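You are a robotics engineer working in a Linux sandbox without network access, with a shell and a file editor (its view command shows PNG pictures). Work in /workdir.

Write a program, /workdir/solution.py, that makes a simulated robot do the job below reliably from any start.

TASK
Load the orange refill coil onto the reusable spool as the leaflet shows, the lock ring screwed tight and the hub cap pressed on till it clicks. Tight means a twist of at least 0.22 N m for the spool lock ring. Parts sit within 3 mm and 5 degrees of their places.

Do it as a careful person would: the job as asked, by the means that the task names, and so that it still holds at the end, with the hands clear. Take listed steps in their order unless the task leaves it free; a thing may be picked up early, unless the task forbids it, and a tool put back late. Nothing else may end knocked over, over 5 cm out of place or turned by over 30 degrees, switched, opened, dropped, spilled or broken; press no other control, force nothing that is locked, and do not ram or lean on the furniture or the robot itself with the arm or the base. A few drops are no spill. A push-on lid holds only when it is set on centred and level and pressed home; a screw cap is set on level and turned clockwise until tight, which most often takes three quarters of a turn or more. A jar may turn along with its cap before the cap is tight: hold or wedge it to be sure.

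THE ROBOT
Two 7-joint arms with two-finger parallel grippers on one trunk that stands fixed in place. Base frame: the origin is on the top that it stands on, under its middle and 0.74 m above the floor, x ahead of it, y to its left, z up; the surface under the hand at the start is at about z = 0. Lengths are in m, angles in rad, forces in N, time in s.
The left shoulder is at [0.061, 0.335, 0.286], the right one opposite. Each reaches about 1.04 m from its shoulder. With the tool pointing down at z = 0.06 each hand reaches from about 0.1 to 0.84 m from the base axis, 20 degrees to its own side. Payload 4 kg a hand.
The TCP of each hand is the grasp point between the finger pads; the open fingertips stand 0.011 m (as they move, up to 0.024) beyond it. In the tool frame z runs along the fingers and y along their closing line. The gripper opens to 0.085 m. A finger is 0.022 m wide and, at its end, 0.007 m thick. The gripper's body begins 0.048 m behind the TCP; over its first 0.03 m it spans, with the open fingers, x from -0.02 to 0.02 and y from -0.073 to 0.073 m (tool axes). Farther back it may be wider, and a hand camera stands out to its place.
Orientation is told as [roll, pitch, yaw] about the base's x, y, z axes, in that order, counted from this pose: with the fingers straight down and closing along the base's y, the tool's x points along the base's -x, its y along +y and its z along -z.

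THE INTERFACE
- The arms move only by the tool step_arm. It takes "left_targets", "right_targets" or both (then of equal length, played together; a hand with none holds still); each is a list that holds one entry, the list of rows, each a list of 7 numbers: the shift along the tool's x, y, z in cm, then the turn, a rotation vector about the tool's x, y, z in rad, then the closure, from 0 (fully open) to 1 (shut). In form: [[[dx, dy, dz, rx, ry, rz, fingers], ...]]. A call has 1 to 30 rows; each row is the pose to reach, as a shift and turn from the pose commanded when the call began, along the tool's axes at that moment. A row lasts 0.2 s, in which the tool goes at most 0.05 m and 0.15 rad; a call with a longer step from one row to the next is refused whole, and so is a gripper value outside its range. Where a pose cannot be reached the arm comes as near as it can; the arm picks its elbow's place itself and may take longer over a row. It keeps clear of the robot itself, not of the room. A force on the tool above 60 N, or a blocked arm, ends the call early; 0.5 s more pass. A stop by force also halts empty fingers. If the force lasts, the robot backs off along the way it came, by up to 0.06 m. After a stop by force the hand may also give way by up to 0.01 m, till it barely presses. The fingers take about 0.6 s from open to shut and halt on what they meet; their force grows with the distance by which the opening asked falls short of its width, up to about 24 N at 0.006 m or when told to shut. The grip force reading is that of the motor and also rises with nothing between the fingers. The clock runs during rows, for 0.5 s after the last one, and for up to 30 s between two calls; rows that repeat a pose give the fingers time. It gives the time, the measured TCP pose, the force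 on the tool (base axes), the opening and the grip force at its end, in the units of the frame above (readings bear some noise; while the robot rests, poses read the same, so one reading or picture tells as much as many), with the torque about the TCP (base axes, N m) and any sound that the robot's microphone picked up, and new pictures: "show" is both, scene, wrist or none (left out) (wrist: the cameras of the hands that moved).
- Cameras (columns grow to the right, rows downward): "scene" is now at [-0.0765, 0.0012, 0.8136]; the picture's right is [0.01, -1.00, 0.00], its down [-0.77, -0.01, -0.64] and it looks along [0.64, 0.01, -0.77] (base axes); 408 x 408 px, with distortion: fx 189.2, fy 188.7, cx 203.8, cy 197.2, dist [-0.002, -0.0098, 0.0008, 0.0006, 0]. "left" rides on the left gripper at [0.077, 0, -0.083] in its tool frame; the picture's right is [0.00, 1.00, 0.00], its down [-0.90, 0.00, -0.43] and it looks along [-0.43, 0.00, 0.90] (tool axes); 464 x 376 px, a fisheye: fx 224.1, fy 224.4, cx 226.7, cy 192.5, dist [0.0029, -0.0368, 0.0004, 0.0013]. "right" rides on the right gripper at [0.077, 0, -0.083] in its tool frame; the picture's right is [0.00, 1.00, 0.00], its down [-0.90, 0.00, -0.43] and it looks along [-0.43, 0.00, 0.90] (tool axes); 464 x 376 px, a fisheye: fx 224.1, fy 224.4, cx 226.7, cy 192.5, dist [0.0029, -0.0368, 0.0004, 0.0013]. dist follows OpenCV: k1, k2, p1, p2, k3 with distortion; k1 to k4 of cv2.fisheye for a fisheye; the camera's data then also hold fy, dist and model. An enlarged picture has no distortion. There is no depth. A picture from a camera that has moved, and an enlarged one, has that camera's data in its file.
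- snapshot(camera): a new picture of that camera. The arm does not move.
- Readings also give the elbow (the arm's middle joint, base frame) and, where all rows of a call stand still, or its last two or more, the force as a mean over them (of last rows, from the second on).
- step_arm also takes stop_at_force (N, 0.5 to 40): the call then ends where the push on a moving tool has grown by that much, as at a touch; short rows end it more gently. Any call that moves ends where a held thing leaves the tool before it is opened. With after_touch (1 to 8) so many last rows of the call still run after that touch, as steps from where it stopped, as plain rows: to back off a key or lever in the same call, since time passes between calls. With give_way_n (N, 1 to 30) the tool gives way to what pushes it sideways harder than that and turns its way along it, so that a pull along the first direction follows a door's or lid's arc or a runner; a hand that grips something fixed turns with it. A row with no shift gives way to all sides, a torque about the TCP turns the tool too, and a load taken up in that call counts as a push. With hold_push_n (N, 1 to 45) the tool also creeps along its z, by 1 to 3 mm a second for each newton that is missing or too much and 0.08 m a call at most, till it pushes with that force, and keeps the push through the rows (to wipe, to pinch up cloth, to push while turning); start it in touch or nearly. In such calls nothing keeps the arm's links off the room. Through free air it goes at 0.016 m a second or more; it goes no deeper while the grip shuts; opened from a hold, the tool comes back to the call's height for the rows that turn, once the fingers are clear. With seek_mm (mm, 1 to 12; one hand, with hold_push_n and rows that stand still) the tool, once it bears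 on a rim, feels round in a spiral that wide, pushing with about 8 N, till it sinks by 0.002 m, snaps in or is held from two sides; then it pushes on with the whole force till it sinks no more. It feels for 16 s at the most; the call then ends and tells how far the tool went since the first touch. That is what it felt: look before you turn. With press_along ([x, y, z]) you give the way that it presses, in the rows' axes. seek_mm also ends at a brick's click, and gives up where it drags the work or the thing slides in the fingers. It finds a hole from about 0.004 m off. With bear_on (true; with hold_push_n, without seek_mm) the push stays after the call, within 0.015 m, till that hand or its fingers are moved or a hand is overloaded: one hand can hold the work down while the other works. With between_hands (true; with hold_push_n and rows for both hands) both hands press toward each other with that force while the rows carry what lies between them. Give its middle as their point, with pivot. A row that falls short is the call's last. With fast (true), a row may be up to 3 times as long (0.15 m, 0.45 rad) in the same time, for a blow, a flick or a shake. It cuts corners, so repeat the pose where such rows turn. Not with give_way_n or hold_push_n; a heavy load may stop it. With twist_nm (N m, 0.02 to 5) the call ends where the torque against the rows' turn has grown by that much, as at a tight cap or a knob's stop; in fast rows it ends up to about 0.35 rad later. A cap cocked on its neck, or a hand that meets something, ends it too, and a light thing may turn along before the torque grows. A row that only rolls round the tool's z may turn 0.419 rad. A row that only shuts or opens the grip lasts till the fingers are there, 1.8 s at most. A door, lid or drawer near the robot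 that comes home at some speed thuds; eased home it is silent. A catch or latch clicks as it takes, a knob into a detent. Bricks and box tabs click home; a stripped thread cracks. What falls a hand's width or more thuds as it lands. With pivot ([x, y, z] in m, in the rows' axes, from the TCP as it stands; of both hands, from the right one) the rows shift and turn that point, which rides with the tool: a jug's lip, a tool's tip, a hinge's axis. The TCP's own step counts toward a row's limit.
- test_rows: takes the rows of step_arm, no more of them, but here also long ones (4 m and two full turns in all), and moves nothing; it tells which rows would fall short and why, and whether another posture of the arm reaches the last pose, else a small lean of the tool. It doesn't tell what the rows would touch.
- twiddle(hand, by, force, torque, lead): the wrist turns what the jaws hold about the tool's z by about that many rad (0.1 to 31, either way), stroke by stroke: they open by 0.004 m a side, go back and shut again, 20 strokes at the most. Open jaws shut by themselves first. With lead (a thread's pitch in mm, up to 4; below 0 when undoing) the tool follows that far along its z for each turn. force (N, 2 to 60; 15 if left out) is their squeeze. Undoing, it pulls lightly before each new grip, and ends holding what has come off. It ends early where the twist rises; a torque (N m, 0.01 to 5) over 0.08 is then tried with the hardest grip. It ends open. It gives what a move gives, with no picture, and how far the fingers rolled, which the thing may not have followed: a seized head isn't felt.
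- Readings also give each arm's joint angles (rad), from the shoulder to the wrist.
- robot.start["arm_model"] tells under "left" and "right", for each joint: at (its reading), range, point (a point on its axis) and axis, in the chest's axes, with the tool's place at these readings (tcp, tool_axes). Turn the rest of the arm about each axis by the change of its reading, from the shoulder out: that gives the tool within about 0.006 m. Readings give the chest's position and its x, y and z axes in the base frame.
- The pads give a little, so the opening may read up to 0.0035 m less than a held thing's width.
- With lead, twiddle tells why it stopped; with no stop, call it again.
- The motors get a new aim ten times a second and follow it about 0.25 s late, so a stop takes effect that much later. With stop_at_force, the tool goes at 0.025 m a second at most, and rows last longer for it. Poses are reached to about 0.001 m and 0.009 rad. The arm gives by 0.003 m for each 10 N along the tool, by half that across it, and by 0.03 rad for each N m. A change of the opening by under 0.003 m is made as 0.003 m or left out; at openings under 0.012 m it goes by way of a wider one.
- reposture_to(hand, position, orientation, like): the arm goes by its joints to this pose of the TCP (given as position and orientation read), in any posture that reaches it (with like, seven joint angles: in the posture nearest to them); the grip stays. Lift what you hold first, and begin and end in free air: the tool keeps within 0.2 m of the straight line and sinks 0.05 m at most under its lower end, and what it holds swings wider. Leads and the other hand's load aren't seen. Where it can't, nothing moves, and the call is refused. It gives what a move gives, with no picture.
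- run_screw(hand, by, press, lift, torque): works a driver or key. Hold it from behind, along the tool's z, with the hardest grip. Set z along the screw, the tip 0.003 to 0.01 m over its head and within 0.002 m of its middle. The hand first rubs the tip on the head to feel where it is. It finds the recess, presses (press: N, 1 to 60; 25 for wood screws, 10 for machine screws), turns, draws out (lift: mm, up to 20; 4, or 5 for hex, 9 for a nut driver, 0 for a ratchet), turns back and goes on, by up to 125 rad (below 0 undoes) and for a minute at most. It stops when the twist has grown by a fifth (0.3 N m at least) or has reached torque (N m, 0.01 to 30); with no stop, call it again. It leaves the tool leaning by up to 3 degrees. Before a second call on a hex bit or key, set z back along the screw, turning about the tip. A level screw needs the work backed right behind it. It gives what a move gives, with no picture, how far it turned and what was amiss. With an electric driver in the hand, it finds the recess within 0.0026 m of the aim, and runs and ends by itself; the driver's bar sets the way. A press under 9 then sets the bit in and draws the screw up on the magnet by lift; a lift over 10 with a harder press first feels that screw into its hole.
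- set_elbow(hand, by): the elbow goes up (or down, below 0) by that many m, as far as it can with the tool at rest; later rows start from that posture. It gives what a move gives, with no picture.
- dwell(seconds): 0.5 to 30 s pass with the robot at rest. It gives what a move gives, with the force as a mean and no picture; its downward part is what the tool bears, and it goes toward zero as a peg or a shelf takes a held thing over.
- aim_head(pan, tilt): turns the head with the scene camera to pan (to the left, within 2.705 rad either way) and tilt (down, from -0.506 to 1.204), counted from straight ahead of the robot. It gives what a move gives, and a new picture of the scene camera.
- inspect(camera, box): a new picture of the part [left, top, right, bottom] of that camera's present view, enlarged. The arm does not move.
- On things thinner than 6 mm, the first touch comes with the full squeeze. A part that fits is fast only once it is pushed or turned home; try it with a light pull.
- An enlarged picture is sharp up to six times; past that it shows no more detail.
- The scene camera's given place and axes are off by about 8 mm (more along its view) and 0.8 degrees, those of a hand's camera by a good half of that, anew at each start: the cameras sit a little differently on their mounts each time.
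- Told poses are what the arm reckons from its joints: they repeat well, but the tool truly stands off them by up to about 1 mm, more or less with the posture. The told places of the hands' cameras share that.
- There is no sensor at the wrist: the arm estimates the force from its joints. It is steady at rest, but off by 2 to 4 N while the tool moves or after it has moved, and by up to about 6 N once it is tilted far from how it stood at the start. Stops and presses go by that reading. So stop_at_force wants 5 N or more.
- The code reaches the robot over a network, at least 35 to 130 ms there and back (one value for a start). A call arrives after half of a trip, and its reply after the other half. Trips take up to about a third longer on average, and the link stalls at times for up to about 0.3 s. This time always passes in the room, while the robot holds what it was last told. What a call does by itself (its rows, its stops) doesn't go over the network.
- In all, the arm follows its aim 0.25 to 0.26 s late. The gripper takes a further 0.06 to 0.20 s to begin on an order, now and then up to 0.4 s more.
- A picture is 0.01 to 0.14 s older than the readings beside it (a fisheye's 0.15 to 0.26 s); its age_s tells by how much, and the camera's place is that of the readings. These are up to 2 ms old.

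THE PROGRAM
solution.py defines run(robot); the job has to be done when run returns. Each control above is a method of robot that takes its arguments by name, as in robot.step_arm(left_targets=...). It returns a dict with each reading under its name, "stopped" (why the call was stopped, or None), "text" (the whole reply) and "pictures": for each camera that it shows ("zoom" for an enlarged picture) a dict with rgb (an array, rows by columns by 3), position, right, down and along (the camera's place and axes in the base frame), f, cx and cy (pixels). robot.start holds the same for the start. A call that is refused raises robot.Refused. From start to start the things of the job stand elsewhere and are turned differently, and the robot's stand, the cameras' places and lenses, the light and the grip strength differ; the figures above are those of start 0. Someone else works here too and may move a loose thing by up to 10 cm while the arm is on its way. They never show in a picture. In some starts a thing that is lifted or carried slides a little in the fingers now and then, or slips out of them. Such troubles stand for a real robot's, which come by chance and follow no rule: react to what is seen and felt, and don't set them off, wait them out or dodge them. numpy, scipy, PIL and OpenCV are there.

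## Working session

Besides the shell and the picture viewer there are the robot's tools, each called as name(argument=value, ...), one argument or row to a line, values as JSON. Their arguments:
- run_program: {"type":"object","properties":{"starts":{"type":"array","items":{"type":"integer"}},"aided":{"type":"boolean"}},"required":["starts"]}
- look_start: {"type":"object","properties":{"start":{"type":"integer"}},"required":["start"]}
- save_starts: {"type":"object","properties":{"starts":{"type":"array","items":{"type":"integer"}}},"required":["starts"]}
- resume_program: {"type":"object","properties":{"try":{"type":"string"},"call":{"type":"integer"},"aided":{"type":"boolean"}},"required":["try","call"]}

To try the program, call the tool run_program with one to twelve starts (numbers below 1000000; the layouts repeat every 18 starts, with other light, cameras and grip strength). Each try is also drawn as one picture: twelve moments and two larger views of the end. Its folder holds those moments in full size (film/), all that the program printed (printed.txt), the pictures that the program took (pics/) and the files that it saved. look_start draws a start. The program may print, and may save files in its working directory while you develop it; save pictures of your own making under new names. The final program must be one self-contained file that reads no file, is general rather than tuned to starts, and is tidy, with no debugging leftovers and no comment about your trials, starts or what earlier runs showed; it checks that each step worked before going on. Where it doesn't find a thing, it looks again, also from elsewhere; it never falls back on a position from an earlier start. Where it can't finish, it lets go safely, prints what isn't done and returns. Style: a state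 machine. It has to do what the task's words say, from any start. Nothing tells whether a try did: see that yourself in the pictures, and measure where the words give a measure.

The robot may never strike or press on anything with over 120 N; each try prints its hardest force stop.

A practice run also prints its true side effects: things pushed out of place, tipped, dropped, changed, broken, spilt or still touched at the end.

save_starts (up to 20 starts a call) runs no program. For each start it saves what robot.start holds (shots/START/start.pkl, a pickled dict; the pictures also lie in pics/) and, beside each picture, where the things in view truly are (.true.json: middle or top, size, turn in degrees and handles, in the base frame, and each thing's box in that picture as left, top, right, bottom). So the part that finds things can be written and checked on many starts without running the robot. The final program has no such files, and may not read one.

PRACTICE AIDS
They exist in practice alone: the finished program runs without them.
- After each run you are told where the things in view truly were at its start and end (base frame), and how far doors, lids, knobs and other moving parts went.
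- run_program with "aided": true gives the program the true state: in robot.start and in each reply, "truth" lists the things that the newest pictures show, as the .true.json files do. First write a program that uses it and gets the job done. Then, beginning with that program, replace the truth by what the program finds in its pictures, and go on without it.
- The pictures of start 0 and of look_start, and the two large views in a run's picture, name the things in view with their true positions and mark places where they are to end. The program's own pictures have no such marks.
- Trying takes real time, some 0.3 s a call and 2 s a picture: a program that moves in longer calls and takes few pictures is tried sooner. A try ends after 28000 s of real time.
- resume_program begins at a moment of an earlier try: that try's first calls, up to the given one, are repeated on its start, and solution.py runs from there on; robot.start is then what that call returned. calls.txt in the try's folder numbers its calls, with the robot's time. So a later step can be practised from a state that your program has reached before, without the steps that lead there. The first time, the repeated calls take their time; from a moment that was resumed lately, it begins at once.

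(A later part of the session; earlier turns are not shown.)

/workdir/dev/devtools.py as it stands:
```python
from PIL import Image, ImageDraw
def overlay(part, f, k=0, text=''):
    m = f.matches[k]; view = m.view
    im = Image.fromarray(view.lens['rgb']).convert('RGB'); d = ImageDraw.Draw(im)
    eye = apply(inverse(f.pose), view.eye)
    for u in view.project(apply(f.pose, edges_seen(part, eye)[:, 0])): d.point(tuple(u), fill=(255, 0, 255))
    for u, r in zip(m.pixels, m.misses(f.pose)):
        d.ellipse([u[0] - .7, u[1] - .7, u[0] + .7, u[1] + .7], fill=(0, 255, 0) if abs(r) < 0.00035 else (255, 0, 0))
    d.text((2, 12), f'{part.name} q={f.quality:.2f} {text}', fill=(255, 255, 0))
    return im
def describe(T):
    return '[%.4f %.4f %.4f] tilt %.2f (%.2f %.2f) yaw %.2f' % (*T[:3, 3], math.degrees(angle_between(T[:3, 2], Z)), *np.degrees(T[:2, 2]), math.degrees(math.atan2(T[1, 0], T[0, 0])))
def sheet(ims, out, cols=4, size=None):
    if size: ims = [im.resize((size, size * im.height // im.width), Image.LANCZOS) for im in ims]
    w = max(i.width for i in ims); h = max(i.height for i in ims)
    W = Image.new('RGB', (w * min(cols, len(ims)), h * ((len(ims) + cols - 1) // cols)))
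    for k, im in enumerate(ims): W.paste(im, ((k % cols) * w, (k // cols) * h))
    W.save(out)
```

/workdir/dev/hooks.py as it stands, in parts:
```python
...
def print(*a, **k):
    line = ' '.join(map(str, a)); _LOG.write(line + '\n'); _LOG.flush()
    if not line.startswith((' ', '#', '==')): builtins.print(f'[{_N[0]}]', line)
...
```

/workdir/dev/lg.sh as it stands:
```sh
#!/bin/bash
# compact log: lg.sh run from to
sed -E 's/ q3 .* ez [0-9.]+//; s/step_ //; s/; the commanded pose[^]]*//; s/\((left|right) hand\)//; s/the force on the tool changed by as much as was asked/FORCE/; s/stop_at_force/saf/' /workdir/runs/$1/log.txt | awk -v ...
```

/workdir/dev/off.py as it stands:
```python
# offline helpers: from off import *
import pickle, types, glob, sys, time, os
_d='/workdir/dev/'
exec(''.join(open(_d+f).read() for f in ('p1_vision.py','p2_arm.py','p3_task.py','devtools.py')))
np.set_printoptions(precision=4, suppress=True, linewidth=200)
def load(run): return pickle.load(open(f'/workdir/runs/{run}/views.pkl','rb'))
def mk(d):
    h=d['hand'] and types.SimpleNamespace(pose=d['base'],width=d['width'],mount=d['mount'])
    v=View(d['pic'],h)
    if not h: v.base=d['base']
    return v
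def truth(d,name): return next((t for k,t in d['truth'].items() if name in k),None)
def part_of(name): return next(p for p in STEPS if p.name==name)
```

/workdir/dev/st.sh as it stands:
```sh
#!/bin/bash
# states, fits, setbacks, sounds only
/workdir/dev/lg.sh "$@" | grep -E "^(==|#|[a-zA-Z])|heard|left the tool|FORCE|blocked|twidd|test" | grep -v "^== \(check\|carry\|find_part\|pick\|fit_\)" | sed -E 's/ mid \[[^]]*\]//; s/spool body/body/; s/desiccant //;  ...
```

View /workdir/runs/015_start116/film.png

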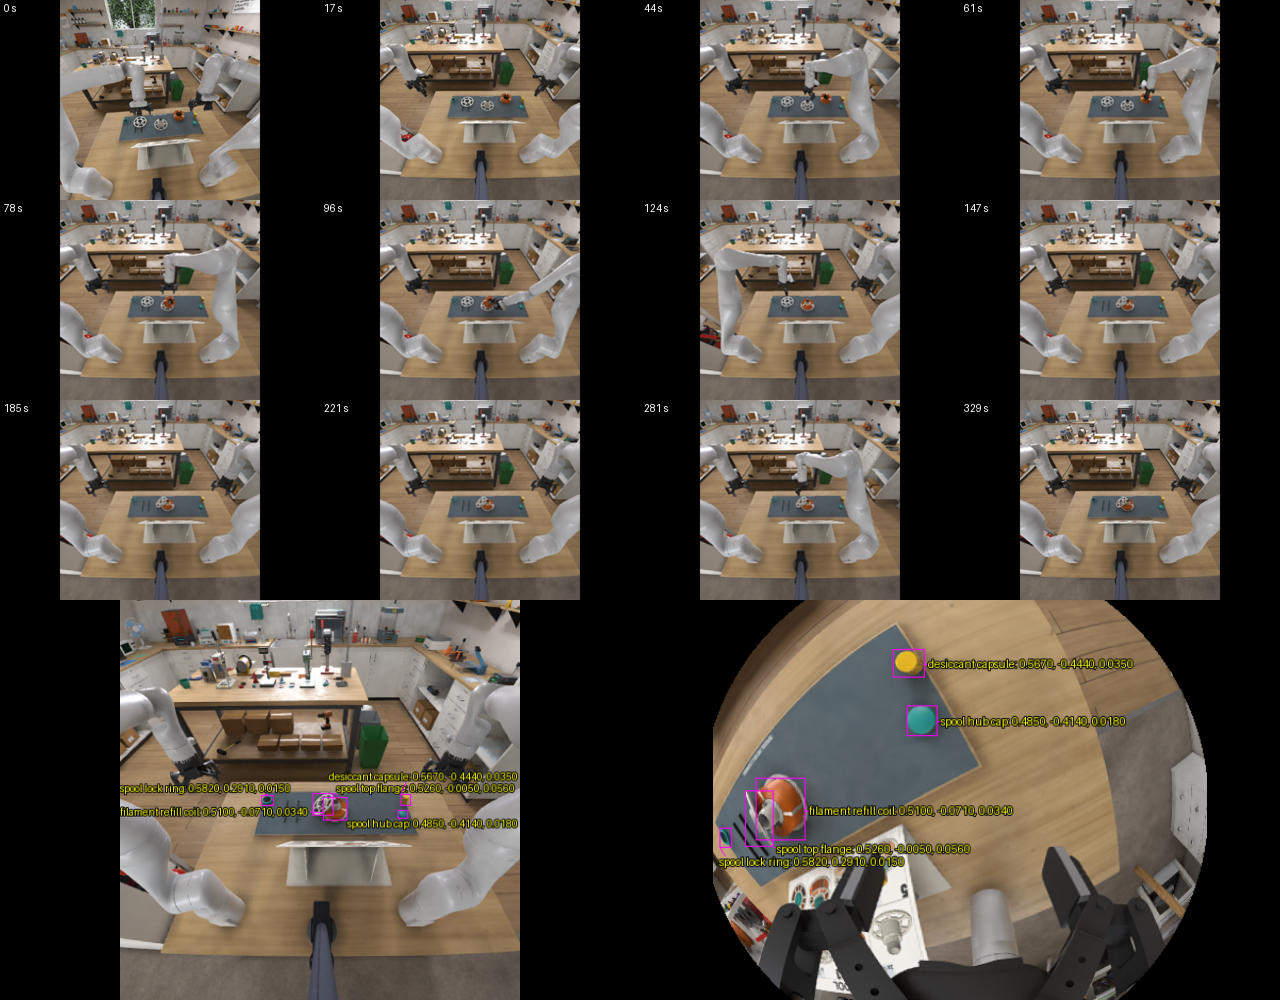

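```bash
cd /workdir/dev && python3 - <<'E'
import pickle
d=pickle.load(open('/workdir/shots/0/start.pkl','rb'))
import pprint
pprint.pprint(d['arm_model'],width=200)
print({k:v for k,v in d.items() if k not in('pictures','arm_model','text')})
E
grep -m3 "would fall short" ../runs/015_start116/calls.txt | cut -c1-600; grep -n "joint 6" -r ../runs/015_start116/*.txt | head -2 | cut -c1-600
```

```text
{'left': {'at': [0.16703, 0.40073, -0.53058, 1.45927, 0.20473, 1.3357, 2.43142],
          'axis': [[0.0, 0.0, -1.0], [0.1663, 0.9861, 0.0], [0.3846, -0.0649, 0.9208], [0.6029, 0.773, -0.1974], [0.7375, -0.6344, -0.2318], [0.6522, 0.7581, 0.0004], [0.0012, -0.0005, -1.0]],
          'point': [[0.06, 0.33, -0.1283], [0.0609, 0.3353, 0.0], [0.1429, 0.3279, 0.1938], [0.2199, 0.3094, 0.3887], [0.3698, 0.1722, 0.3417], [0.4478, 0.1049, 0.3171], [0.4479, 0.1047, 0.1497]],
          'range': [[-3.05433, 3.05433], [-2.19911, 2.19911], [-3.05433, 3.05433], [0.03491, 2.53073], [-3.05433, 3.05433], [-2.04204, 2.04204], [-3.05433, 3.05433]],
          'slides': [False, False, False, False, False, False, False],
          'tcp': [0.4481, 0.1046, 0.0076],
          'tool_axes': [[-1.0, 0.0003, -0.0012], [0.0003, 1.0, -0.0005], [0.0012, -0.0005, -1.0]]},
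 'right': {'at': [-0.66567, 0.57264, -1.0465, 1.59244, 0.51766, 1.27496, 2.67838],
           'axis': [[0.0, 0.0, 1.0], [0.6177, 0.7865, 0.0], [-0.4262, 0.3347, -0.8405], [-0.263, 0.8431, 0.4691], [-0.8561, -0.4281, 0.2894], [-0.4487, 0.8937, -0.0052], [-0.0043, 0.0037, 1.0]],
           'point': [[0.06, -0.33, -0.1283],
                     [0.0567, -0.3342, 0.0],
                     [0.1424, -0.4097, 0.1769],
                     [0.2304, -0.4747, 0.3567],
                     [0.4071, -0.3801, 0.2993],
                     [0.4977, -0.3346, 0.2687],
                     [0.4984, -0.335, 0.1012]],
           'range': [[-3.05433, 3.05433], [-2.19911, 2.19911], [-3.05433, 3.05433], [0.03491, 2.53073], [-3.05433, 3.05433], [-2.04204, 2.04204], [-3.05433, 3.05433]],
           'slides': [False, False, False, False, False, False, False],
           'tcp': [0.499, -0.3356, -0.0408],
           'tool_axes': [[-1.0, -0.002, -0.0043], [-0.002, 1.0, -0.0037], [0.0043, -0.0037, -1.0]]}}
{'stopped': None, 'time_s': 0.0, 'left_position': [0.4481, 0.1046, 0.2934], 'left_orientation': [0.0, -0.002, 0.0], 'left_force': [0.0, 0.0, 0.0], 'left_wrist_torque': [0.0, 0.0, 0.0], 'left_grip_width': 0.0851, 'left_gripper_force': 0.2, 'left_joint angles': [0.168, 0.401, -0.531, 1.459, 0.204, 1.335, 2.431], 'left_elbow': [0.22, 0.3089, 0.6751], 'right_position': [0.4989, -0.3356, 0.2451], 'right_orientation': [-0.003, -0.003, 0.002], 'right_force': [0.0, 0.0, 0.0], 'right_wrist_torque': [0.0, 0.0, 0.0], 'right_grip_width': 0.0851, 'right_gripper_force': 0.0, 'right_joint angles': [-0.665, 0.572, -1.047, 1.592, 0.518, 1.274, 2.679], 'right_elbow': [0.2301, -0.4751, 0.642], 'chest position': [0.0, 0.0002, 0.2857], 'chest axes': [[1.0, 0.0, 0.0], [0.0, 1.0, 0.0], [0.0, 0.0, 1.0]], 'head pan, tilt':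 [0.014, 0.876]}
../runs/015_start116/log.txt:102:   112 test right hand would fall short: row 12, 13, 14, 15, 16, 17, 18 (row 12: joint 6 at its end (1 is at the shoulder)
../runs/015_start116/log.txt:103:   113 test right hand would fall short: row 8, 9, 10, 11 (row 8: joint 6 at its end (1 is at the shoulder); short by 0.00
```

```bash
cd /workdir/dev && W=200 ./st.sh 015_start101 165 215 | head -30; W=200 ./st.sh 015_start16 160 420 | head -70
```

```text
# pick lock ring [0.6339 0.2422 0.0086] tilt 0.24 (-0.15 -0.19) yaw -0.32 q 0.99 [24] TRUE [0.634, 0.243, 0.035] yaw 112.0 tilt 0
DROP lock ring at 0.047 lands ('0.115 from spool', [0.57, 0.134, 0.015], 'tilt', 180)
lock ring: let go
== recover (lock ring) after call 172
# survey body [0.5090 0.0358 0.0088] tilt 0.63 (0.60 0.21) yaw 2.36 q 0.92 [25] TRUE [0.511, 0.037, 0.048] yaw 90.0 tilt 0
# check lock ring [0.5093 0.0358 0.0758] tilt 0.00 (0.00 -0.00) yaw 2.50 q 0.27 [26] TRUE [0.57, 0.134, 0.015] yaw -171.0 tilt 180
== measure_part (lock ring) after call 181
# best 2.4s lock ring [0.5688 0.1338 0.0084] tilt 1.34 (0.74 -1.11) yaw 6.57 q 0.76 [27] TRUE [0.57, 0.134, 0.015] yaw -171.0 tilt 180
# take it cost 0.60 of best 0.60 twist, lean (1.2295060936717714, array([ 0.0194,  0.013 , -0.    ]))
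# pick lock ring [0.5689 0.1335 0.0093] tilt 2.25 (1.94 1.15) yaw 6.72 q 0.77 [28] TRUE [0.57, 0.134, 0.035] yaw -170.0 tilt 180
# measure_grip lock ring [0.5098 0.0342 0.0973] tilt 0.43 (0.34 0.26) yaw 2.46 q 0.50 [29] TRUE [0.511, 0.035, 0.104] yaw -177.0 tilt 178
lock ring: it has shifted in the fingers
== recover (lock ring) after call 195
== lay_down (lock ring) after call 196
# put it down cost 0.00 of best 0.00 twist, lean (1.1113127996860417, array([-0.0038, -0.0013,  0.    ]))
# survey body [0.5099 0.0363 0.0083] tilt 0.00 (0.00 -0.00) yaw 2.33 q 0.68 [30] TRUE [0.511, 0.037, 0.048] yaw 90.0 tilt 0
# check lock ring [0.5093 0.0361 0.0661] tilt 0.00 (-0.00 0.00) yaw 2.36 q 0.30 [31] TRUE [0.511, 0.37, 0.015] yaw -180.0 tilt 180
== measure_part (lock ring) after call 209
# best 2.2s lock ring [0.5108 0.3693 0.0092] tilt 0.82 (0.31 0.76) yaw 1.76 q 0.62 [32] TRUE [0.511, 0.37, 0.015] yaw -180.0 tilt 180
# take it cost 0.00 of best 0.00 twist, lean (1.1246634043008763, array([-0.0132,  0.0054,  0.    ]))
# pick lock ring [0.5529 0.3807 0.0089] tilt 0.71 (-0.61 -0.37) yaw -0.35 q 1.00 [22] TRUE [0.553, 0.38, 0.034] yaw -91.0 tilt 0
DROP lock ring at 0.072 lands ('0.081 from spool', [0.518, 0.111, 0.032], 'tilt', 40)
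lock ring: let go
== recover (lock ring) after call 164
# survey body [0.5104 0.0287 0.0091] tilt 0.90 (0.28 0.85) yaw 0.58 q 0.73 [23] TRUE [0.511, 0.03, 0.048] yaw 90.0 tilt 0
# check lock ring [0.5101 0.0290 0.0674] tilt 0.00 (-0.00 0.00) yaw 0.49 q 0.26 [24] TRUE [0.518, 0.111, 0.032] yaw -90.0 tilt 40
== measure_part (lock ring) after call 173
# best 0.1s lock ring [0.5183 0.1071 0.0279] tilt 40.63 (3.81 37.12) yaw -0.19 q 0.93 [25] TRUE [0.518, 0.111, 0.032] yaw -90.0 tilt 40
# take it cost 1.06 of best 1.06 twist, lean (2.11014748198384, array([-0.7055,  0.0724,  0.    ]))
# pick lock ring [0.5183 0.1077 0.0270] tilt 39.95 (4.31 36.53) yaw -0.46 q 0.98 [26] TRUE [0.518, 0.11, 0.051] yaw -90.0 tilt 40
# measure_grip lock ring [0.5112 0.0287 0.0968] tilt 1.64 (-1.51 -0.63) yaw -49.47 q 0.98 [27] TRUE [0.511, 0.029, 0.103] yaw -142.0 tilt 1
lock ring: it does not go on
== recover (lock ring) after call 193
== lay_down (lock ring) after call 194
# put it down cost 0.01 of best 0.01 twist, lean (1.299072462982223, array([-0.0218,  0.0338,  0.    ]))
# survey body [0.5107 0.0308 0.0091] tilt 0.00 (-0.00 0.00) yaw 0.01 q 0.69 [28] TRUE [0.51, 0.031, 0.048] yaw 90.0 tilt 0
# check lock ring [0.5113 0.0306 0.0776] tilt 0.00 (-0.00 -0.00) yaw 0.06 q 0.27 [29] TRUE [0.554, 0.177, 0.015] yaw -138.0 tilt 0
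== measure_part (lock ring) after call 207
# best 0.1s lock ring [0.5546 0.1774 0.0088] tilt 0.65 (-0.64 0.14) yaw 0.09 q 0.96 [30] TRUE [0.554, 0.177, 0.015] yaw -138.0 tilt 0
# take it cost 0.02 of best 0.02 twist, lean (0.9498580384719357, array([-0.0024, -0.0111,  0.    ]))
# pick lock ring [0.5548 0.1771 0.0093] tilt 1.07 (-1.05 -0.23) yaw 0.17 q 1.00 [31] TRUE [0.554, 0.177, 0.031] yaw -138.0 tilt 1
# measure_grip lock ring [0.5109 0.0332 0.0974] tilt 0.08 (0.04 -0.07) yaw -0.33 q 0.97 [32] TRUE [0.511, 0.033, 0.104] yaw -139.0 tilt 1
== tighten (lock ring) after call 230
  233 twidd l t=402.6 [0.5099, 0.0309, 0.0935] [0.014, 0.0, -0.906] F [-1.0, 0.8, -0.5] T [-0.1, -0.14, -0.03] w 0.0696 {'by': np.float64(22.693818919669635), 'force': 20, 'torque': 0.35, 'lead': 2.5}
  234 twidd l t=427.9 [0.5102, 0.0305, 0.0929] [-0.01, -0.011, 1.103] F [0.0, 0.9, 0.3] T [-0.17, 0.02, -0.13] w 0.0696 {'by': np.float64(7.334818919669635), 'force': 20, 'torque': 0.35, 'lead': 2.5} 
# survey body [0.5103 0.0307 0.0071] tilt 0.00 (0.00 -0.00) yaw -0.31 q 0.76 [33] TRUE [0.51, 0.03, 0.048] yaw 89.0 tilt 0
# check lock ring [0.5102 0.0307 0.0680] tilt 0.00 (-0.00 -0.00) yaw -0.35 q 0.89 [34] TRUE [0.51, 0.03, 0.076] yaw -155.0 tilt 0
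== measure_part (capsule) after call 253
# best 0.1s capsule [0.5706 -0.2570 0.0081] tilt 0.06 (0.04 -0.04) yaw 6.48 q 1.00 [35] TRUE [0.571, -0.258, 0.035] yaw -67.0 tilt 0
# take it cost 0.00 of best 0.00 twist, lean (0.7639116018269494, array([ 0.0008,  0.0007, -0.    ]))
# pick capsule [0.5711 -0.2568 0.0094] tilt 0.37 (0.03 0.37) yaw 6.40 q 1.00 [36] TRUE [0.572, -0.258, 0.055] yaw -67.0 tilt 0
DROP capsule at 0.033 lands ('0.107 from spool', [0.532, -0.074, 0.024], 'tilt', 90)
capsule: let go
== recover (capsule) after call 269
# survey body [0.5091 0.0307 0.0089] tilt 0.00 (0.00 -0.00) yaw -0.68 q 0.89 [37] TRUE [0.51, 0.03, 0.048] yaw 89.0 tilt 0
# check capsule [0.5089 0.0305 0.0418] tilt 0.00 (0.00 -0.00) yaw -0.76 q 0.47 [38] TRUE [0.532, -0.074, 0.024] yaw 10.0 tilt 90
== measure_part (capsule) after call 278
# best 0.9s capsule [0.5361 -0.0988 0.0232] tilt 89.36 (-9.91 56.43) yaw 9.81 q 0.94 [39] TRUE [0.532, -0.074, 0.024] yaw 10.0 tilt 90
# take it cost 3.29 of best 3.29 twist, lean (1.1029972055492774, array([ 0.5267,  0.0925, -0.    ]))
# pick capsule [0.5273 -0.0476 0.0241] tilt 89.09 (9.86 -56.43) yaw 10.13 q 0.98 [40] TRUE [0.532, -0.073, 0.044] yaw 9.0 tilt 90
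== lay_down (capsule) after call 290
   291 test right hand would fall short: row 6, 7, 8, 9, 10, 11, 12 (row 6: joint 6 at its end (1 is at the shoulder); sho
   292 test right hand would fall short: row 7, 8, 9, 10, 11, 12, 13 (row 7: joint 6 at its end (1 is at the shoulder); sh
   293 test right hand would fall short: row 6, 7, 8, 9, 10, 11, 12, 13 (row 6: joint 6 at its end (1 is at the shoulder);
   294 test right hand would fall short: row 7, 8, 9, 10, 11, 12, 13, 14 (row 7: joint 6 at its end (1 is at the shoulder)
   295 test right hand would fall short: row 8, 9, 10, 11, 12, 13, 14 (row 8: joint 6 at its end (1 is at the shoulder); s
   296 test right hand would fall short: row 9, 10, 11, 12, 13, 14, 15 (row 9: joint 6 at its end (1 is at the shoulder); 
   297 test right hand would fall short: row 11, 12, 13, 14, 15 (row 11: joint 6 at its end (1 is at the shoulder); short 
# put it down cost 1.77 of best 1.68 twist, lean (-1.653895014539824, array([ 0.8865,  0.551 , -0.    ]))
== measure_part (capsule) after call 304
# best 0.1s capsule [0.6145 -0.0700 0.0087] tilt 0.09 (0.07 0.06) yaw 5.70 q 0.99 [41] TRUE [0.615, -0.071, 0.035] yaw 132.0 tilt 0
# take it cost 0.00 of best 0.00 twist, lean (0.2804454957498792, array([-0.0011,  0.0012,  0.    ]))
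# pick capsule [0.6147 -0.0696 0.0092] tilt 0.35 (0.24 0.25) yaw 5.60 q 1.00 [42] TRUE [0.615, -0.07, 0.056] yaw 132.0 tilt 1
# measure_grip capsule [0.5086 0.0303 0.0981] tilt 0.27 (0.26 -0.07) yaw 9.30 q 0.92 [43] TRUE [0.509, 0.03, 0.125] yaw 133.0 tilt 0
# survey body [0.5093 0.0304 0.0083] tilt 0.00 (-0.00 0.00) yaw -0.70 q 1.00 [44] TRUE [0.51, 0.03, 0.048] yaw 89.0 tilt 0
# check capsule [0.5092 0.0308 0.0418] tilt 0.00 (0.00 -0.00) yaw -0.68 q 0.75 [45] TRUE [0.51, 0.03, 0.068] yaw 136.0 tilt 0
== measure_part (hub cap) after call 332
# best 0.1s hub cap [0.5111 -0.3388 0.0081] tilt 1.31 (-1.21 -0.51) yaw -0.84 q 0.99 [46] TRUE [0.511, -0.34, 0.018] yaw -173.0 tilt 0
# take it cost 0.00 of best 0.00 twist, lean (0.2814691466430057, array([ 0.0089, -0.021 ,  0.    ]))
# pick hub cap [0.5112 -0.3388 0.0090] tilt 0.65 (-0.36 -0.54) yaw -0.96 q 1.00 [47] TRUE [0.511, -0.34, 0.038] yaw -173.0 tilt 0
DROP hub cap at 0.065 lands ('0.139 from spool', [0.51, -0.109, 0.018], 'tilt', 180)
hub cap: let go
== recover (hub cap) after call 349
# survey body [0.5090 0.0307 0.0090] tilt 0.00 (-0.00 -0.00) yaw -1.44 q 0.71 [48] TRUE [0.51, 0.03, 0.048] yaw 89.0 tilt 0
# check hub cap [0.5084 0.0305 0.0846] tilt 0.00 (0.00 0.00) yaw -1.41 q 0.46 [49] TRUE [0.51, -0.109, 0.018] yaw 175.0 tilt 180
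== measure_part (hub cap) after call 358
# best 0.1s hub cap [0.5097 -0.1079 0.0109] tilt 0.67 (-0.21 -0.64) yaw -1.87 q 1.00 [50] TRUE [0.51, -0.109, 0.018] yaw 175.0 tilt 180
# take it cost 0.01 of best 0.01 twist, lean (0.4369381897107365, array([ 0.0112, -0.0037,  0.    ]))
# pick hub cap [0.5105 -0.1076 0.0117] tilt 0.16 (-0.13 -0.09) yaw -1.69 q 1.00 [51] TRUE [0.511, -0.11, 0.038] yaw 175.0 tilt 180
# measure_grip hub cap [0.5090 0.0305 0.1054] tilt 0.48 (-0.09 -0.47) yaw -1.35 q 0.97 [52] TRUE [0.51, 0.03, 0.112] yaw 175.0 tilt 179
```

```bash
cd /workdir/dev && cat > t7.py <<'E'
from off import *
ims=[]
for run,name,lo,hi in (('015_start101','lock ring',172,205),('015_start104','lock ring',153,186),('015_start16','hub cap',349,385),('015_start100','lock ring',130,150),('015_start100','hub cap',255,278)):
    for i,d in enumerate(load(run)):
        if lo<d['call']<hi and d['hand'] and d['state'] in('measure_part','pick','carry') and 'model' not in d['pic']:
            im=Image.fromarray(d['pic']['rgb']); ImageDraw.Draw(im).text((2,12),f"{run} {i} {d['state']} {im.size}",fill=(255,255,0)); ims.append(im)
sheet(ims,'/tmp/a.png',5,370); print(len(ims))
E
python3 t7.py
```

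```text
18
```

View /tmp/a.png

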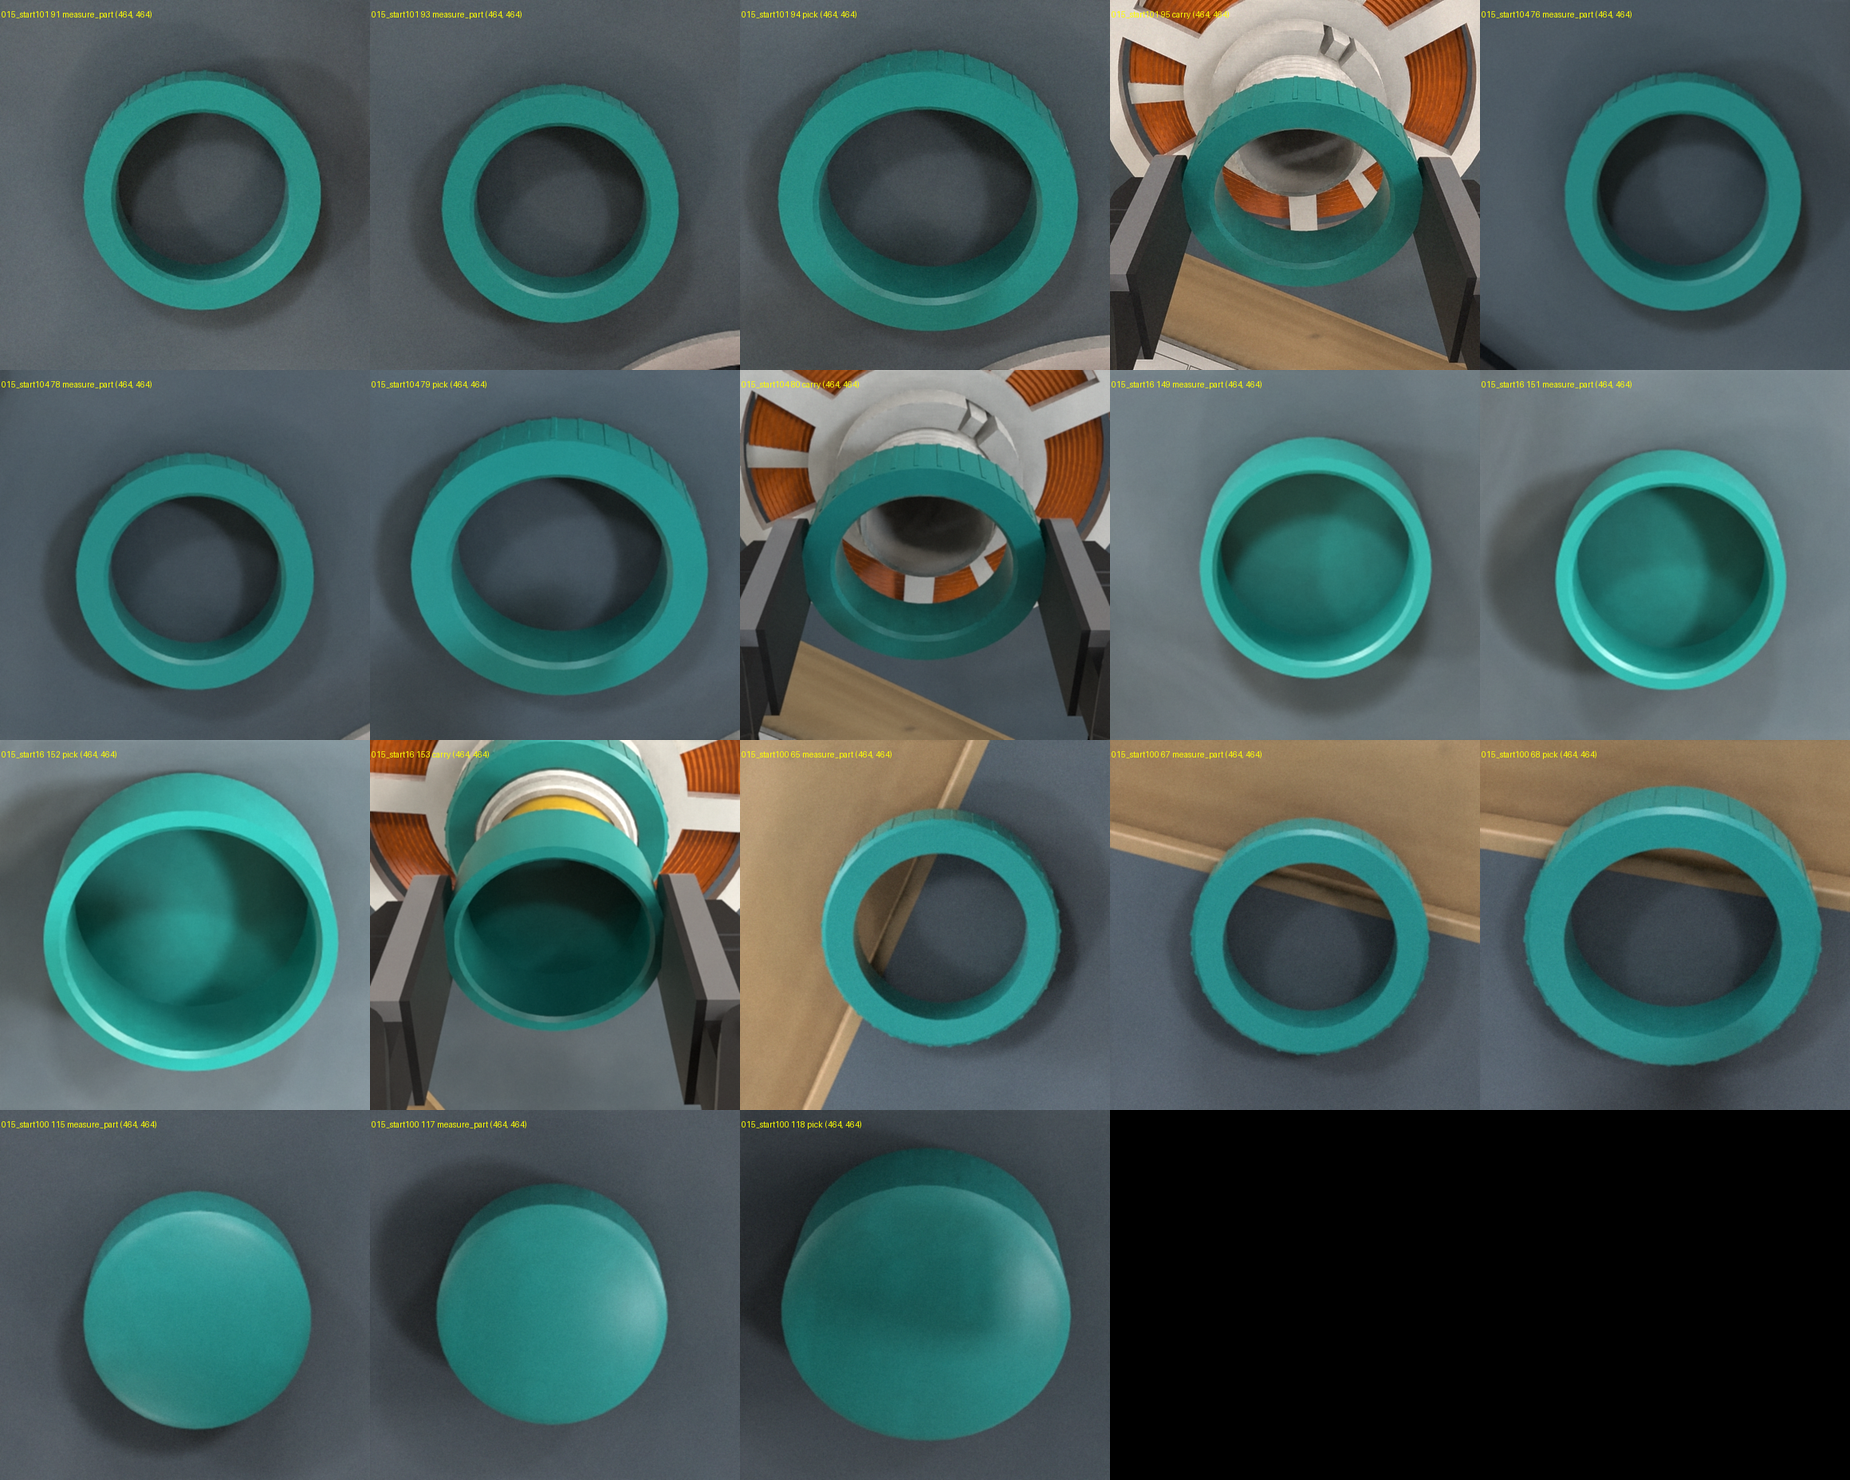

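```bash
cd /workdir/dev && ./lg.sh 015_start16 178 196; ./st.sh 015_start8 | grep -B4 "does not go on"; ./lg.sh 015_start8 165 186
```

```text
  181 l t=273.5 [0.5227, 0.1467, 0.0742] [-0.004, -0.714, -1.672] F [-2.2, 0.1, 0.0] T [0.03, -0.26, 0.19] w 0.0685  
  183 l t=276.2 [0.5195, 0.1212, 0.0428] [-0.005, -0.714, -1.672] F [-1.7, 1.5, -0.7] T [-0.12, -0.21, 0.18] w 0.0685 {'saf': 10} 
  184 l t=277.6 [0.5196, 0.1213, 0.0431] [-0.005, -0.714, -1.672] F [-1.7, 1.6, -0.7] T [-0.12, -0.16, 0.16] w 0.0557  
  185 l t=278.8 [0.5196, 0.1207, 0.0627] [-0.005, -0.71, -1.672] F [-1.1, -0.1, -4.7] T [-0.24, -0.13, 0.17] w 0.0557  
# pick lock ring [0.5183 0.1077 0.0270] tilt 39.95 (4.31 36.53) yaw -0.46 mid [0.5188 0.1116 0.0316] q 0.98 [26] TRUE [0.518, 0.11, 0.051] yaw -90.0 tilt 40
== carry (lock ring) after call 185
  186 l t=282.6 [0.5109, 0.0288, 0.1185] [0.002, -0.012, -2.562] F [-1.0, 0.4, -1.1] T [-0.07, -0.13, -0.07] w 0.0557  
# measure_grip lock ring [0.5112 0.0287 0.0968] tilt 1.64 (-1.51 -0.63) yaw -49.47 mid [0.511  0.0287 0.1028] q 0.98 [27] TRUE [0.511, 0.029, 0.103] yaw -142.0 tilt 1
  188 l t=283.7 [0.5104, 0.0289, 0.115] [0.002, -0.044, -2.561] F [-0.9, 0.6, -0.5] T [-0.12, -0.1, 0.0] w 0.0557  
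== fit_ring (lock ring) after call 188
  189 l t=285.3 [0.5107, 0.0289, 0.1041] [0.0, -0.042, -2.56] F [-2.1, 0.7, 5.1] T [0.13, -0.1, -0.01] w 0.0557 {'saf': 12} 
  190 l t=286.4 [0.5109, 0.0288, 0.104] [-0.005, -0.044, -2.559] F [-4.1, 3.4, 6.0] T [0.25, -0.01, -0.03] w 0.0557 {'saf': 12} 
  191 l t=287.4 [0.5107, 0.029, 0.1042] [0.003, -0.04, -2.562] F [-0.7, -0.4, 4.7] T [0.08, -0.21, -0.08] w 0.0557 {'saf': 12} 
  192 l t=288.3 [0.5111, 0.03, 0.1034] [-0.003, -0.045, -2.56] F [-2.2, 1.0, 4.2] T [0.03, -0.01, 0.01] w 0.0557 {'saf': 12} 
  193 l t=289.3 [0.5109, 0.0302, 0.1031] [-0.003, -0.04, -2.561] F [0.9, 3.5, 2.7] T [0.02, -0.08, -0.09] w 0.0557 {'saf': 12} 
lock ring: it does not go on
== recover (lock ring) after call 193
  194 l t=290.9 [0.5104, 0.0289, 0.1702] [0.0, -0.044, -2.56] F [-0.9, 0.7, -0.7] T [-0.25, -0.07, -0.04] w 0.0557  
== lay_down (lock ring) after call 194
# put it down cost 0.01 of best 0.01 twist, lean (1.299072462982223, array([-0.0218,  0.0338,  0.    ]))
  196 l t=294.2 [0.555, 0.1773, 0.0499] [0.0, -0.045, -2.485] F [-1.3, 0.6, 0.2] T [-0.06, -0.15, -0.08] w 0.0557  
# take it cost 0.17 of best 0.17 twist, lean (-1.1975586469994077, array([-0.0805,  0.0076,  0.    ]))
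# pick lock ring [0.5281 0.0190 0.0116] tilt 5.18 (0.84 5.10) yaw -0.71 q 0.98 [23] TRUE [0.529, 0.019, 0.037] yaw -30.0 tilt 4
# measure_grip lock ring [0.5076 -0.0695 0.0975] tilt 22.50 (18.73 -11.40) yaw 70.14 q 0.93 [24] TRUE [0.51, -0.071, 0.103] yaw 42.0 tilt 23
  180 l t=265.4 [0.507, -0.0684, 0.1085] [-0.019, 0.389, 2.547] F [-2.1, 0.3, -0.4] T [-0.07, -0.1, -0.13] w 0.0559 {'saf': 12} ["stopped in row 5 : FORCE]
lock ring: it does not go on
  166 l t=247.3 [0.5307, 0.0251, 0.1991] [0.002, -0.002, 2.702] F [-1.2, -0.8, -1.1] T [0.12, -0.11, -0.13] w 0.0847  
# best 0.1s lock ring [0.5282 0.0188 0.0118] tilt 4.63 (0.43 4.61) yaw -0.54 mid [0.5282 0.0192 0.0178] q 0.96 [22] TRUE [0.528, 0.019, 0.017] yaw -30.0 tilt 4
== pick (lock ring) after call 168
# take it cost 0.17 of best 0.17 twist, lean (-1.1975586469994077, array([-0.0805,  0.0076,  0.    ]))
  170 l t=251.6 [0.5279, 0.0249, 0.0726] [-0.014, 0.082, 1.3] F [-0.6, 0.4, -0.1] T [0.07, -0.08, -0.03] w 0.0679  
  171 l t=252.5 [0.5289, 0.0238, 0.0739] [-0.014, 0.082, 1.3] F [-1.7, 0.8, 0.3] T [0.01, -0.22, 0.0] w 0.0679  
  173 l t=255.1 [0.5284, 0.0205, 0.0339] [-0.012, 0.075, 1.292] F [-1.2, 0.7, -0.6] T [-0.04, -0.16, -0.05] w 0.0679 {'saf': 10} 
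  174 l t=256.5 [0.5284, 0.0206, 0.0343] [-0.012, 0.075, 1.292] F [-1.0, 0.6, -0.4] T [-0.01, -0.14, -0.05] w 0.0559  
  175 l t=257.6 [0.5287, 0.0206, 0.0543] [-0.012, 0.075, 1.292] F [0.2, 1.1, -1.1] T [-0.11, 0.17, -0.16] w 0.0559  
# pick lock ring [0.5281 0.0190 0.0116] tilt 5.18 (0.84 5.10) yaw -0.71 mid [0.5281 0.0195 0.0176] q 0.98 [23] TRUE [0.529, 0.019, 0.037] yaw -30.0 tilt 4
== carry (lock ring) after call 175
  176 l t=261.1 [0.5104, -0.0712, 0.1196] [-0.006, -0.007, 2.551] F [0.5, -0.1, -0.8] T [0.08, 0.13, -0.07] w 0.0559  
# measure_grip lock ring [0.5076 -0.0695 0.0975] tilt 22.50 (18.73 -11.40) yaw 70.14 mid [ 0.5096 -0.0707  0.103 ] q 0.93 [24] TRUE [0.51, -0.071, 0.103] yaw 42.0 tilt 23
  178 l t=262.8 [0.505, -0.0682, 0.1152] [-0.026, 0.387, 2.552] F [-1.3, -0.9, -1.9] T [0.2, -0.06, -0.03] w 0.0559  
  179 l t=263.8 [0.5056, -0.067, 0.1143] [-0.025, 0.382, 2.546] F [-1.5, -0.6, -2.0] T [0.13, -0.07, -0.06] w 0.0559  
== fit_ring (lock ring) after call 179
  180 l t=265.4 [0.507, -0.0684, 0.1085] [-0.019, 0.389, 2.547] F [-2.1, 0.3, -0.4] T [-0.07, -0.1, -0.13] w 0.0559 {'saf': 12} ["stopped in row 5 : FORCE]
  181 l t=266.8 [0.5069, -0.068, 0.1083] [-0.015, 0.4, 2.55] F [-2.2, -0.7, 9.3] T [-0.31, 0.05, -0.11] w 0.0559 {'saf': 12} 
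  182 l t=267.7 [0.5069, -0.0683, 0.1082] [-0.023, 0.396, 2.552] F [-2.2, 3.7, 11.1] T [-0.22, 0.03, -0.13] w 0.0559 {'saf': 12} 
  183 l t=268.7 [0.5059, -0.0679, 0.108] [-0.02, 0.4, 2.553] F [0.9, -0.3, 7.7] T [-0.29, 0.02, -0.07] w 0.0559 {'saf': 12} 
  184 l t=269.7 [0.5069, -0.0686, 0.1081] [-0.019, 0.394, 2.548] F [-4.6, 2.0, 8.8] T [-0.24, 0.0, -0.12] w 0.0559 {'saf': 12} 
lock ring: it does not go on
== recover (lock ring) after call 184
  185 l t=271.5 [0.4969, -0.0618, 0.17] [-0.028, 0.387, 2.547] F [-0.7, -1.8, -1.6] T [0.23, -0.13, -0.09] w 0.0559  
== lay_down (lock ring) after call 185
# put it down cost 0.23 of best 0.23 twist, lean (0.12102406411312927, array([-0.1717, -0.3457,  0.    ]))
```

```bash
cd /workdir/dev && W=190 ./st.sh 015_start8 0 225 | grep -v test; echo; W=190 ./st.sh 015_start105 0 95 | grep -v test
```

```text
== begin (coil) after call 0
== find_spool (coil) after call 4
== measure_part (coil) after call 31
# best 1.9s coil [0.5904 -0.2735 0.0087] tilt 0.51 (-0.43 -0.27) yaw 105.35 q 0.77 [0] TRUE [0.59, -0.274, 0.03] yaw -45.0 tilt 0
# take it cost 0.00 of best 0.00 twist, lean (0.6171326041601386, array([ 0.0047, -0.0075,  0.    ]))
# pick coil [0.5897 -0.2732 0.0087] tilt 0.57 (0.20 -0.53) yaw 105.41 q 0.77 [1] TRUE [0.591, -0.274, 0.05] yaw -45.0 tilt 0
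DROP coil at 0.108 lands ('0.113 from spool', [0.543, -0.178, 0.032], 'tilt', 2)
coil: let go
== recover (coil) after call 47
# survey body [0.5101 -0.0695 0.0087] tilt 0.00 (0.00 0.00) yaw 0.33 q 0.68 [2] TRUE [0.51, -0.07, 0.048] yaw 90.0 tilt 0
# best 0.1s coil [0.5125 -0.0686 0.0257] tilt 2.38 (-2.37 -0.15) yaw 1.64 q 0.17 [3] TRUE [0.543, -0.178, 0.032] yaw -40.0 tilt 2
== measure_part (coil) after call 56
# best 1.9s coil [0.5433 -0.1771 0.0107] tilt 2.53 (0.22 -2.52) yaw 110.52 q 0.74 [4] TRUE [0.543, -0.178, 0.032] yaw -40.0 tilt 2
# take it cost 0.01 of best 0.01 twist, lean (0.8438381094958554, array([ 0.0439,  0.0039, -0.    ]))
# pick coil [0.5426 -0.1767 0.0112] tilt 2.85 (0.88 -2.71) yaw 110.55 q 0.79 [5] TRUE [0.544, -0.177, 0.051] yaw -39.0 tilt 2
# measure_grip coil [0.5103 -0.0684 0.0964] tilt 0.08 (-0.06 -0.05) yaw 121.00 q 0.77 [6] TRUE [0.51, -0.069, 0.118] yaw -29.0 tilt 0
# survey body [0.5101 -0.0700 0.0088] tilt 0.00 (-0.00 -0.00) yaw 1.30 q 0.81 [7] TRUE [0.51, -0.07, 0.048] yaw 90.0 tilt 0
# best 0.3s coil [0.5096 -0.0701 0.0125] tilt 0.23 (0.22 0.01) yaw 118.73 q 0.80 [8] TRUE [0.51, -0.07, 0.034] yaw -31.0 tilt 0
== measure_part (top flange) after call 82
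# best 0.2s top flange [0.5569 0.1402 0.0170] tilt 0.13 (0.04 0.13) yaw 14.15 q 0.82 [9] TRUE [0.557, 0.14, 0.024] yaw -76.0 tilt 0
# take it cost 0.04 of best 0.04 twist, lean (0.19283673084469832, array([-0.0022,  0.0006,  0.    ]))
# pick top flange [0.5567 0.1401 0.0172] tilt 0.09 (-0.09 0.02) yaw 14.13 q 0.86 [10] TRUE [0.557, 0.14, 0.044] yaw -76.0 tilt 0
DROP top flange at 0.132 lands ('0.154 from spool', [0.544, 0.08, 0.021], 'tilt', 5)
top flange: let go
== recover (top flange) after call 98
# survey body [0.5096 -0.0698 0.0089] tilt 0.00 (-0.00 -0.00) yaw 1.30 q 0.89 [11] TRUE [0.51, -0.07, 0.048] yaw 90.0 tilt 0
# best 0.1s top flange [0.5115 -0.0715 0.0412] tilt 22.37 (14.59 -16.20) yaw 3.48 q 0.17 [12] TRUE [0.544, 0.08, 0.021] yaw -80.0 tilt 5
== measure_part (top flange) after call 107
# best 1.3s top flange [0.5443 0.0805 0.0137] tilt 4.59 (0.21 -4.58) yaw 10.54 q 0.80 [13] TRUE [0.544, 0.08, 0.021] yaw -80.0 tilt 5
# take it cost 0.01 of best 0.01 twist, lean (0.16491177498220955, array([ 0.08  ,  0.0038, -0.    ]))
# pick top flange [0.5441 0.0805 0.0144] tilt 4.42 (-0.08 -4.42) yaw 10.45 q 0.87 [14] TRUE [0.544, 0.079, 0.041] yaw -80.0 tilt 4
# measure_grip top flange [0.5091 -0.0704 0.0969] tilt 0.41 (-0.41 0.01) yaw 1.11 q 0.78 [15] TRUE [0.509, -0.071, 0.104] yaw -89.0 tilt 1
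# survey body [0.5100 -0.0697 0.0087] tilt 0.00 (-0.00 0.00) yaw 1.27 q 1.00 [16] TRUE [0.51, -0.07, 0.048] yaw 90.0 tilt 0
# best 0.2s top flange [0.5103 -0.0701 0.0554] tilt 0.19 (0.10 -0.17) yaw 1.19 q 0.78 [17] TRUE [0.51, -0.07, 0.063] yaw -89.0 tilt 0
== measure_part (lock ring) after call 137
# best 0.1s lock ring [0.5818 0.2910 0.0098] tilt 0.87 (-0.36 0.80) yaw 4.61 q 0.99 [18] TRUE [0.582, 0.291, 0.015] yaw -28.0 tilt 0
# take it cost 0.00 of best 0.00 twist, lean (0.19350559564163872, array([-0.0139, -0.0063,  0.    ]))
# pick lock ring [0.5818 0.2912 0.0096] tilt 0.70 (-0.65 0.26) yaw 4.29 q 1.00 [19] TRUE [0.582, 0.292, 0.035] yaw -28.0 tilt 0
DROP lock ring at 0.058 lands ('0.091 from spool', [0.528, 0.019, 0.017], 'tilt', 4)
lock ring: let go
== recover (lock ring) after call 153
# survey body [0.5100 -0.0702 0.0097] tilt 0.00 (-0.00 0.00) yaw 1.14 q 0.77 [20] TRUE [0.51, -0.07, 0.048] yaw 90.0 tilt 0
# check lock ring [0.5100 -0.0701 0.0690] tilt 0.00 (-0.00 0.00) yaw 1.13 q 0.20 [21] TRUE [0.528, 0.019, 0.017] yaw -30.0 tilt 4
== measure_part (lock ring) after call 162
# best 0.1s lock ring [0.5282 0.0188 0.0118] tilt 4.63 (0.43 4.61) yaw -0.54 q 0.96 [22] TRUE [0.528, 0.019, 0.017] yaw -30.0 tilt 4
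# take it cost 0.17 of best 0.17 twist, lean (-1.1975586469994077, array([-0.0805,  0.0076,  0.    ]))
# pick lock ring [0.5281 0.0190 0.0116] tilt 5.18 (0.84 5.10) yaw -0.71 q 0.98 [23] TRUE [0.529, 0.019, 0.037] yaw -30.0 tilt 4
# measure_grip lock ring [0.5076 -0.0695 0.0975] tilt 22.50 (18.73 -11.40) yaw 70.14 q 0.93 [24] TRUE [0.51, -0.071, 0.103] yaw 42.0 tilt 23
  180 l t=265.4 [0.507, -0.0684, 0.1085] [-0.019, 0.389, 2.547] F [-2.1, 0.3, -0.4] T [-0.07, -0.1, -0.13] w 0.0559 {'saf': 12} ["stopped in row 5 : FORCE]
lock ring: it does not go on
== recover (lock ring) after call 184
== lay_down (lock ring) after call 185
# put it down cost 0.23 of best 0.23 twist, lean (0.12102406411312927, array([-0.1717, -0.3457,  0.    ]))
# survey body [0.5107 -0.0762 0.0086] tilt 0.00 (-0.00 0.00) yaw -0.82 q 0.71 [25] TRUE [0.51, -0.076, 0.048] yaw 90.0 tilt 0
# check lock ring [0.5113 -0.0762 0.0685] tilt 0.00 (0.00 0.00) yaw -0.89 q 0.27 [26] TRUE [0.464, 0.077, 0.015] yaw 44.0 tilt 0
== measure_part (lock ring) after call 198
# best 0.2s lock ring [0.4636 0.0773 0.0088] tilt 0.62 (-0.18 0.60) yaw 0.04 q 0.92 [27] TRUE [0.464, 0.077, 0.015] yaw 44.0 tilt 0
# take it cost 0.02 of best 0.02 twist, lean (-0.11698995714669591, array([-0.0104, -0.0031,  0.    ]))
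# pick lock ring [0.4639 0.0774 0.0092] tilt 0.61 (-0.53 0.30) yaw -0.09 q 0.99 [28] TRUE [0.464, 0.078, 0.035] yaw 44.0 tilt 0
# measure_grip lock ring [0.5103 -0.0757 0.0972] tilt 0.09 (-0.09 0.03) yaw 8.89 q 0.98 [29] TRUE [0.51, -0.076, 0.104] yaw 53.0 tilt 0
== tighten (lock ring) after call 218
  220 twidd l t=379.6 [0.5101, -0.0756, 0.095] [0.004, -0.009, -0.955] F [0.0, 0.9, 0.5] T [-0.17, 0.04, -0.06] w 0.0701 {'by': np.float64(22.92957631635794), 'force': 20, 'torque': 0.35, 'l
  221 twidd l t=405.5 [0.5099, -0.0758, 0.0943] [-0.004, -0.01, 0.276] F [0.8, -1.4, -1.6] T [0.2, 0.23, -0.08] w 0.0701 {'by': np.float64(8.443576316357941), 'force': 20, 'torque': 0.35, 'l

== begin (coil) after call 0
== find_spool (coil) after call 4
== measure_part (coil) after call 31
# best 1.8s coil [0.6323 -0.2469 0.0081] tilt 0.53 (-0.53 -0.03) yaw 5.27 q 0.53 [0] TRUE [0.632, -0.247, 0.03] yaw -8.0 tilt 0
== measure_part (coil) after call 37
== measure_part (coil) after call 39
== measure_part (coil) after call 42
== measure_part (coil) after call 44
== measure_part (coil) after call 46
== measure_part (coil) after call 48
# best 1.6s coil [0.6196 -0.2365 -0.0243] tilt 46.60 (1.62 -41.60) yaw 0.58 q 0.29 [1] TRUE [0.632, -0.247, 0.03] yaw -8.0 tilt 0
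== measure_part (coil) after call 55
# best 1.7s coil [0.6476 -0.2162 0.0491] tilt 58.30 (-41.68 -25.28) yaw -14.15 q 0.24 [2] TRUE [0.632, -0.247, 0.03] yaw -8.0 tilt 0
== measure_part (coil) after call 61
== measure_part (coil) after call 63
== measure_part (coil) after call 65
coil: it is not to be seen
== recover (coil) after call 65
# survey body [0.5102 -0.0199 0.0089] tilt 0.00 (0.00 0.00) yaw 0.11 q 0.66 [3] TRUE [0.51, -0.02, 0.048] yaw 90.0 tilt 0
# best 0.1s coil [0.5100 -0.0200 0.0239] tilt 1.19 (1.12 0.41) yaw -0.17 q 0.14 [4] TRUE [0.632, -0.247, 0.03] yaw -8.0 tilt 0
== measure_part (coil) after call 74
# best 1.9s coil [0.6319 -0.2464 0.0084] tilt 0.64 (0.60 -0.23) yaw 22.43 q 0.63 [5] TRUE [0.632, -0.247, 0.03] yaw -8.0 tilt 0
# take it cost 0.00 of best 0.00 twist, lean (0.5563789283364522, array([ 0.0041,  0.0104, -0.    ]))
# pick coil [0.6323 -0.2458 0.0087] tilt 0.29 (-0.06 -0.28) yaw 22.40 q 0.66 [6] TRUE [0.633, -0.247, 0.05] yaw -8.0 tilt 0
DROP coil at 0.087 lands ('0.086 from spool', [0.544, -0.099, 0.033], 'tilt', 3)
coil: let go
== recover (coil) after call 90
# survey body [0.5099 -0.0184 0.0087] tilt 0.00 (-0.00 -0.00) yaw -0.18 q 0.83 [7] TRUE [0.51, -0.019, 0.048] yaw 90.0 tilt 0
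# best 0.1s coil [0.5045 -0.0195 0.0133] tilt 2.83 (0.48 -2.79) yaw 0.17 q 0.18 [8] TRUE [0.544, -0.099, 0.033] yaw -30.0 tilt 3
```

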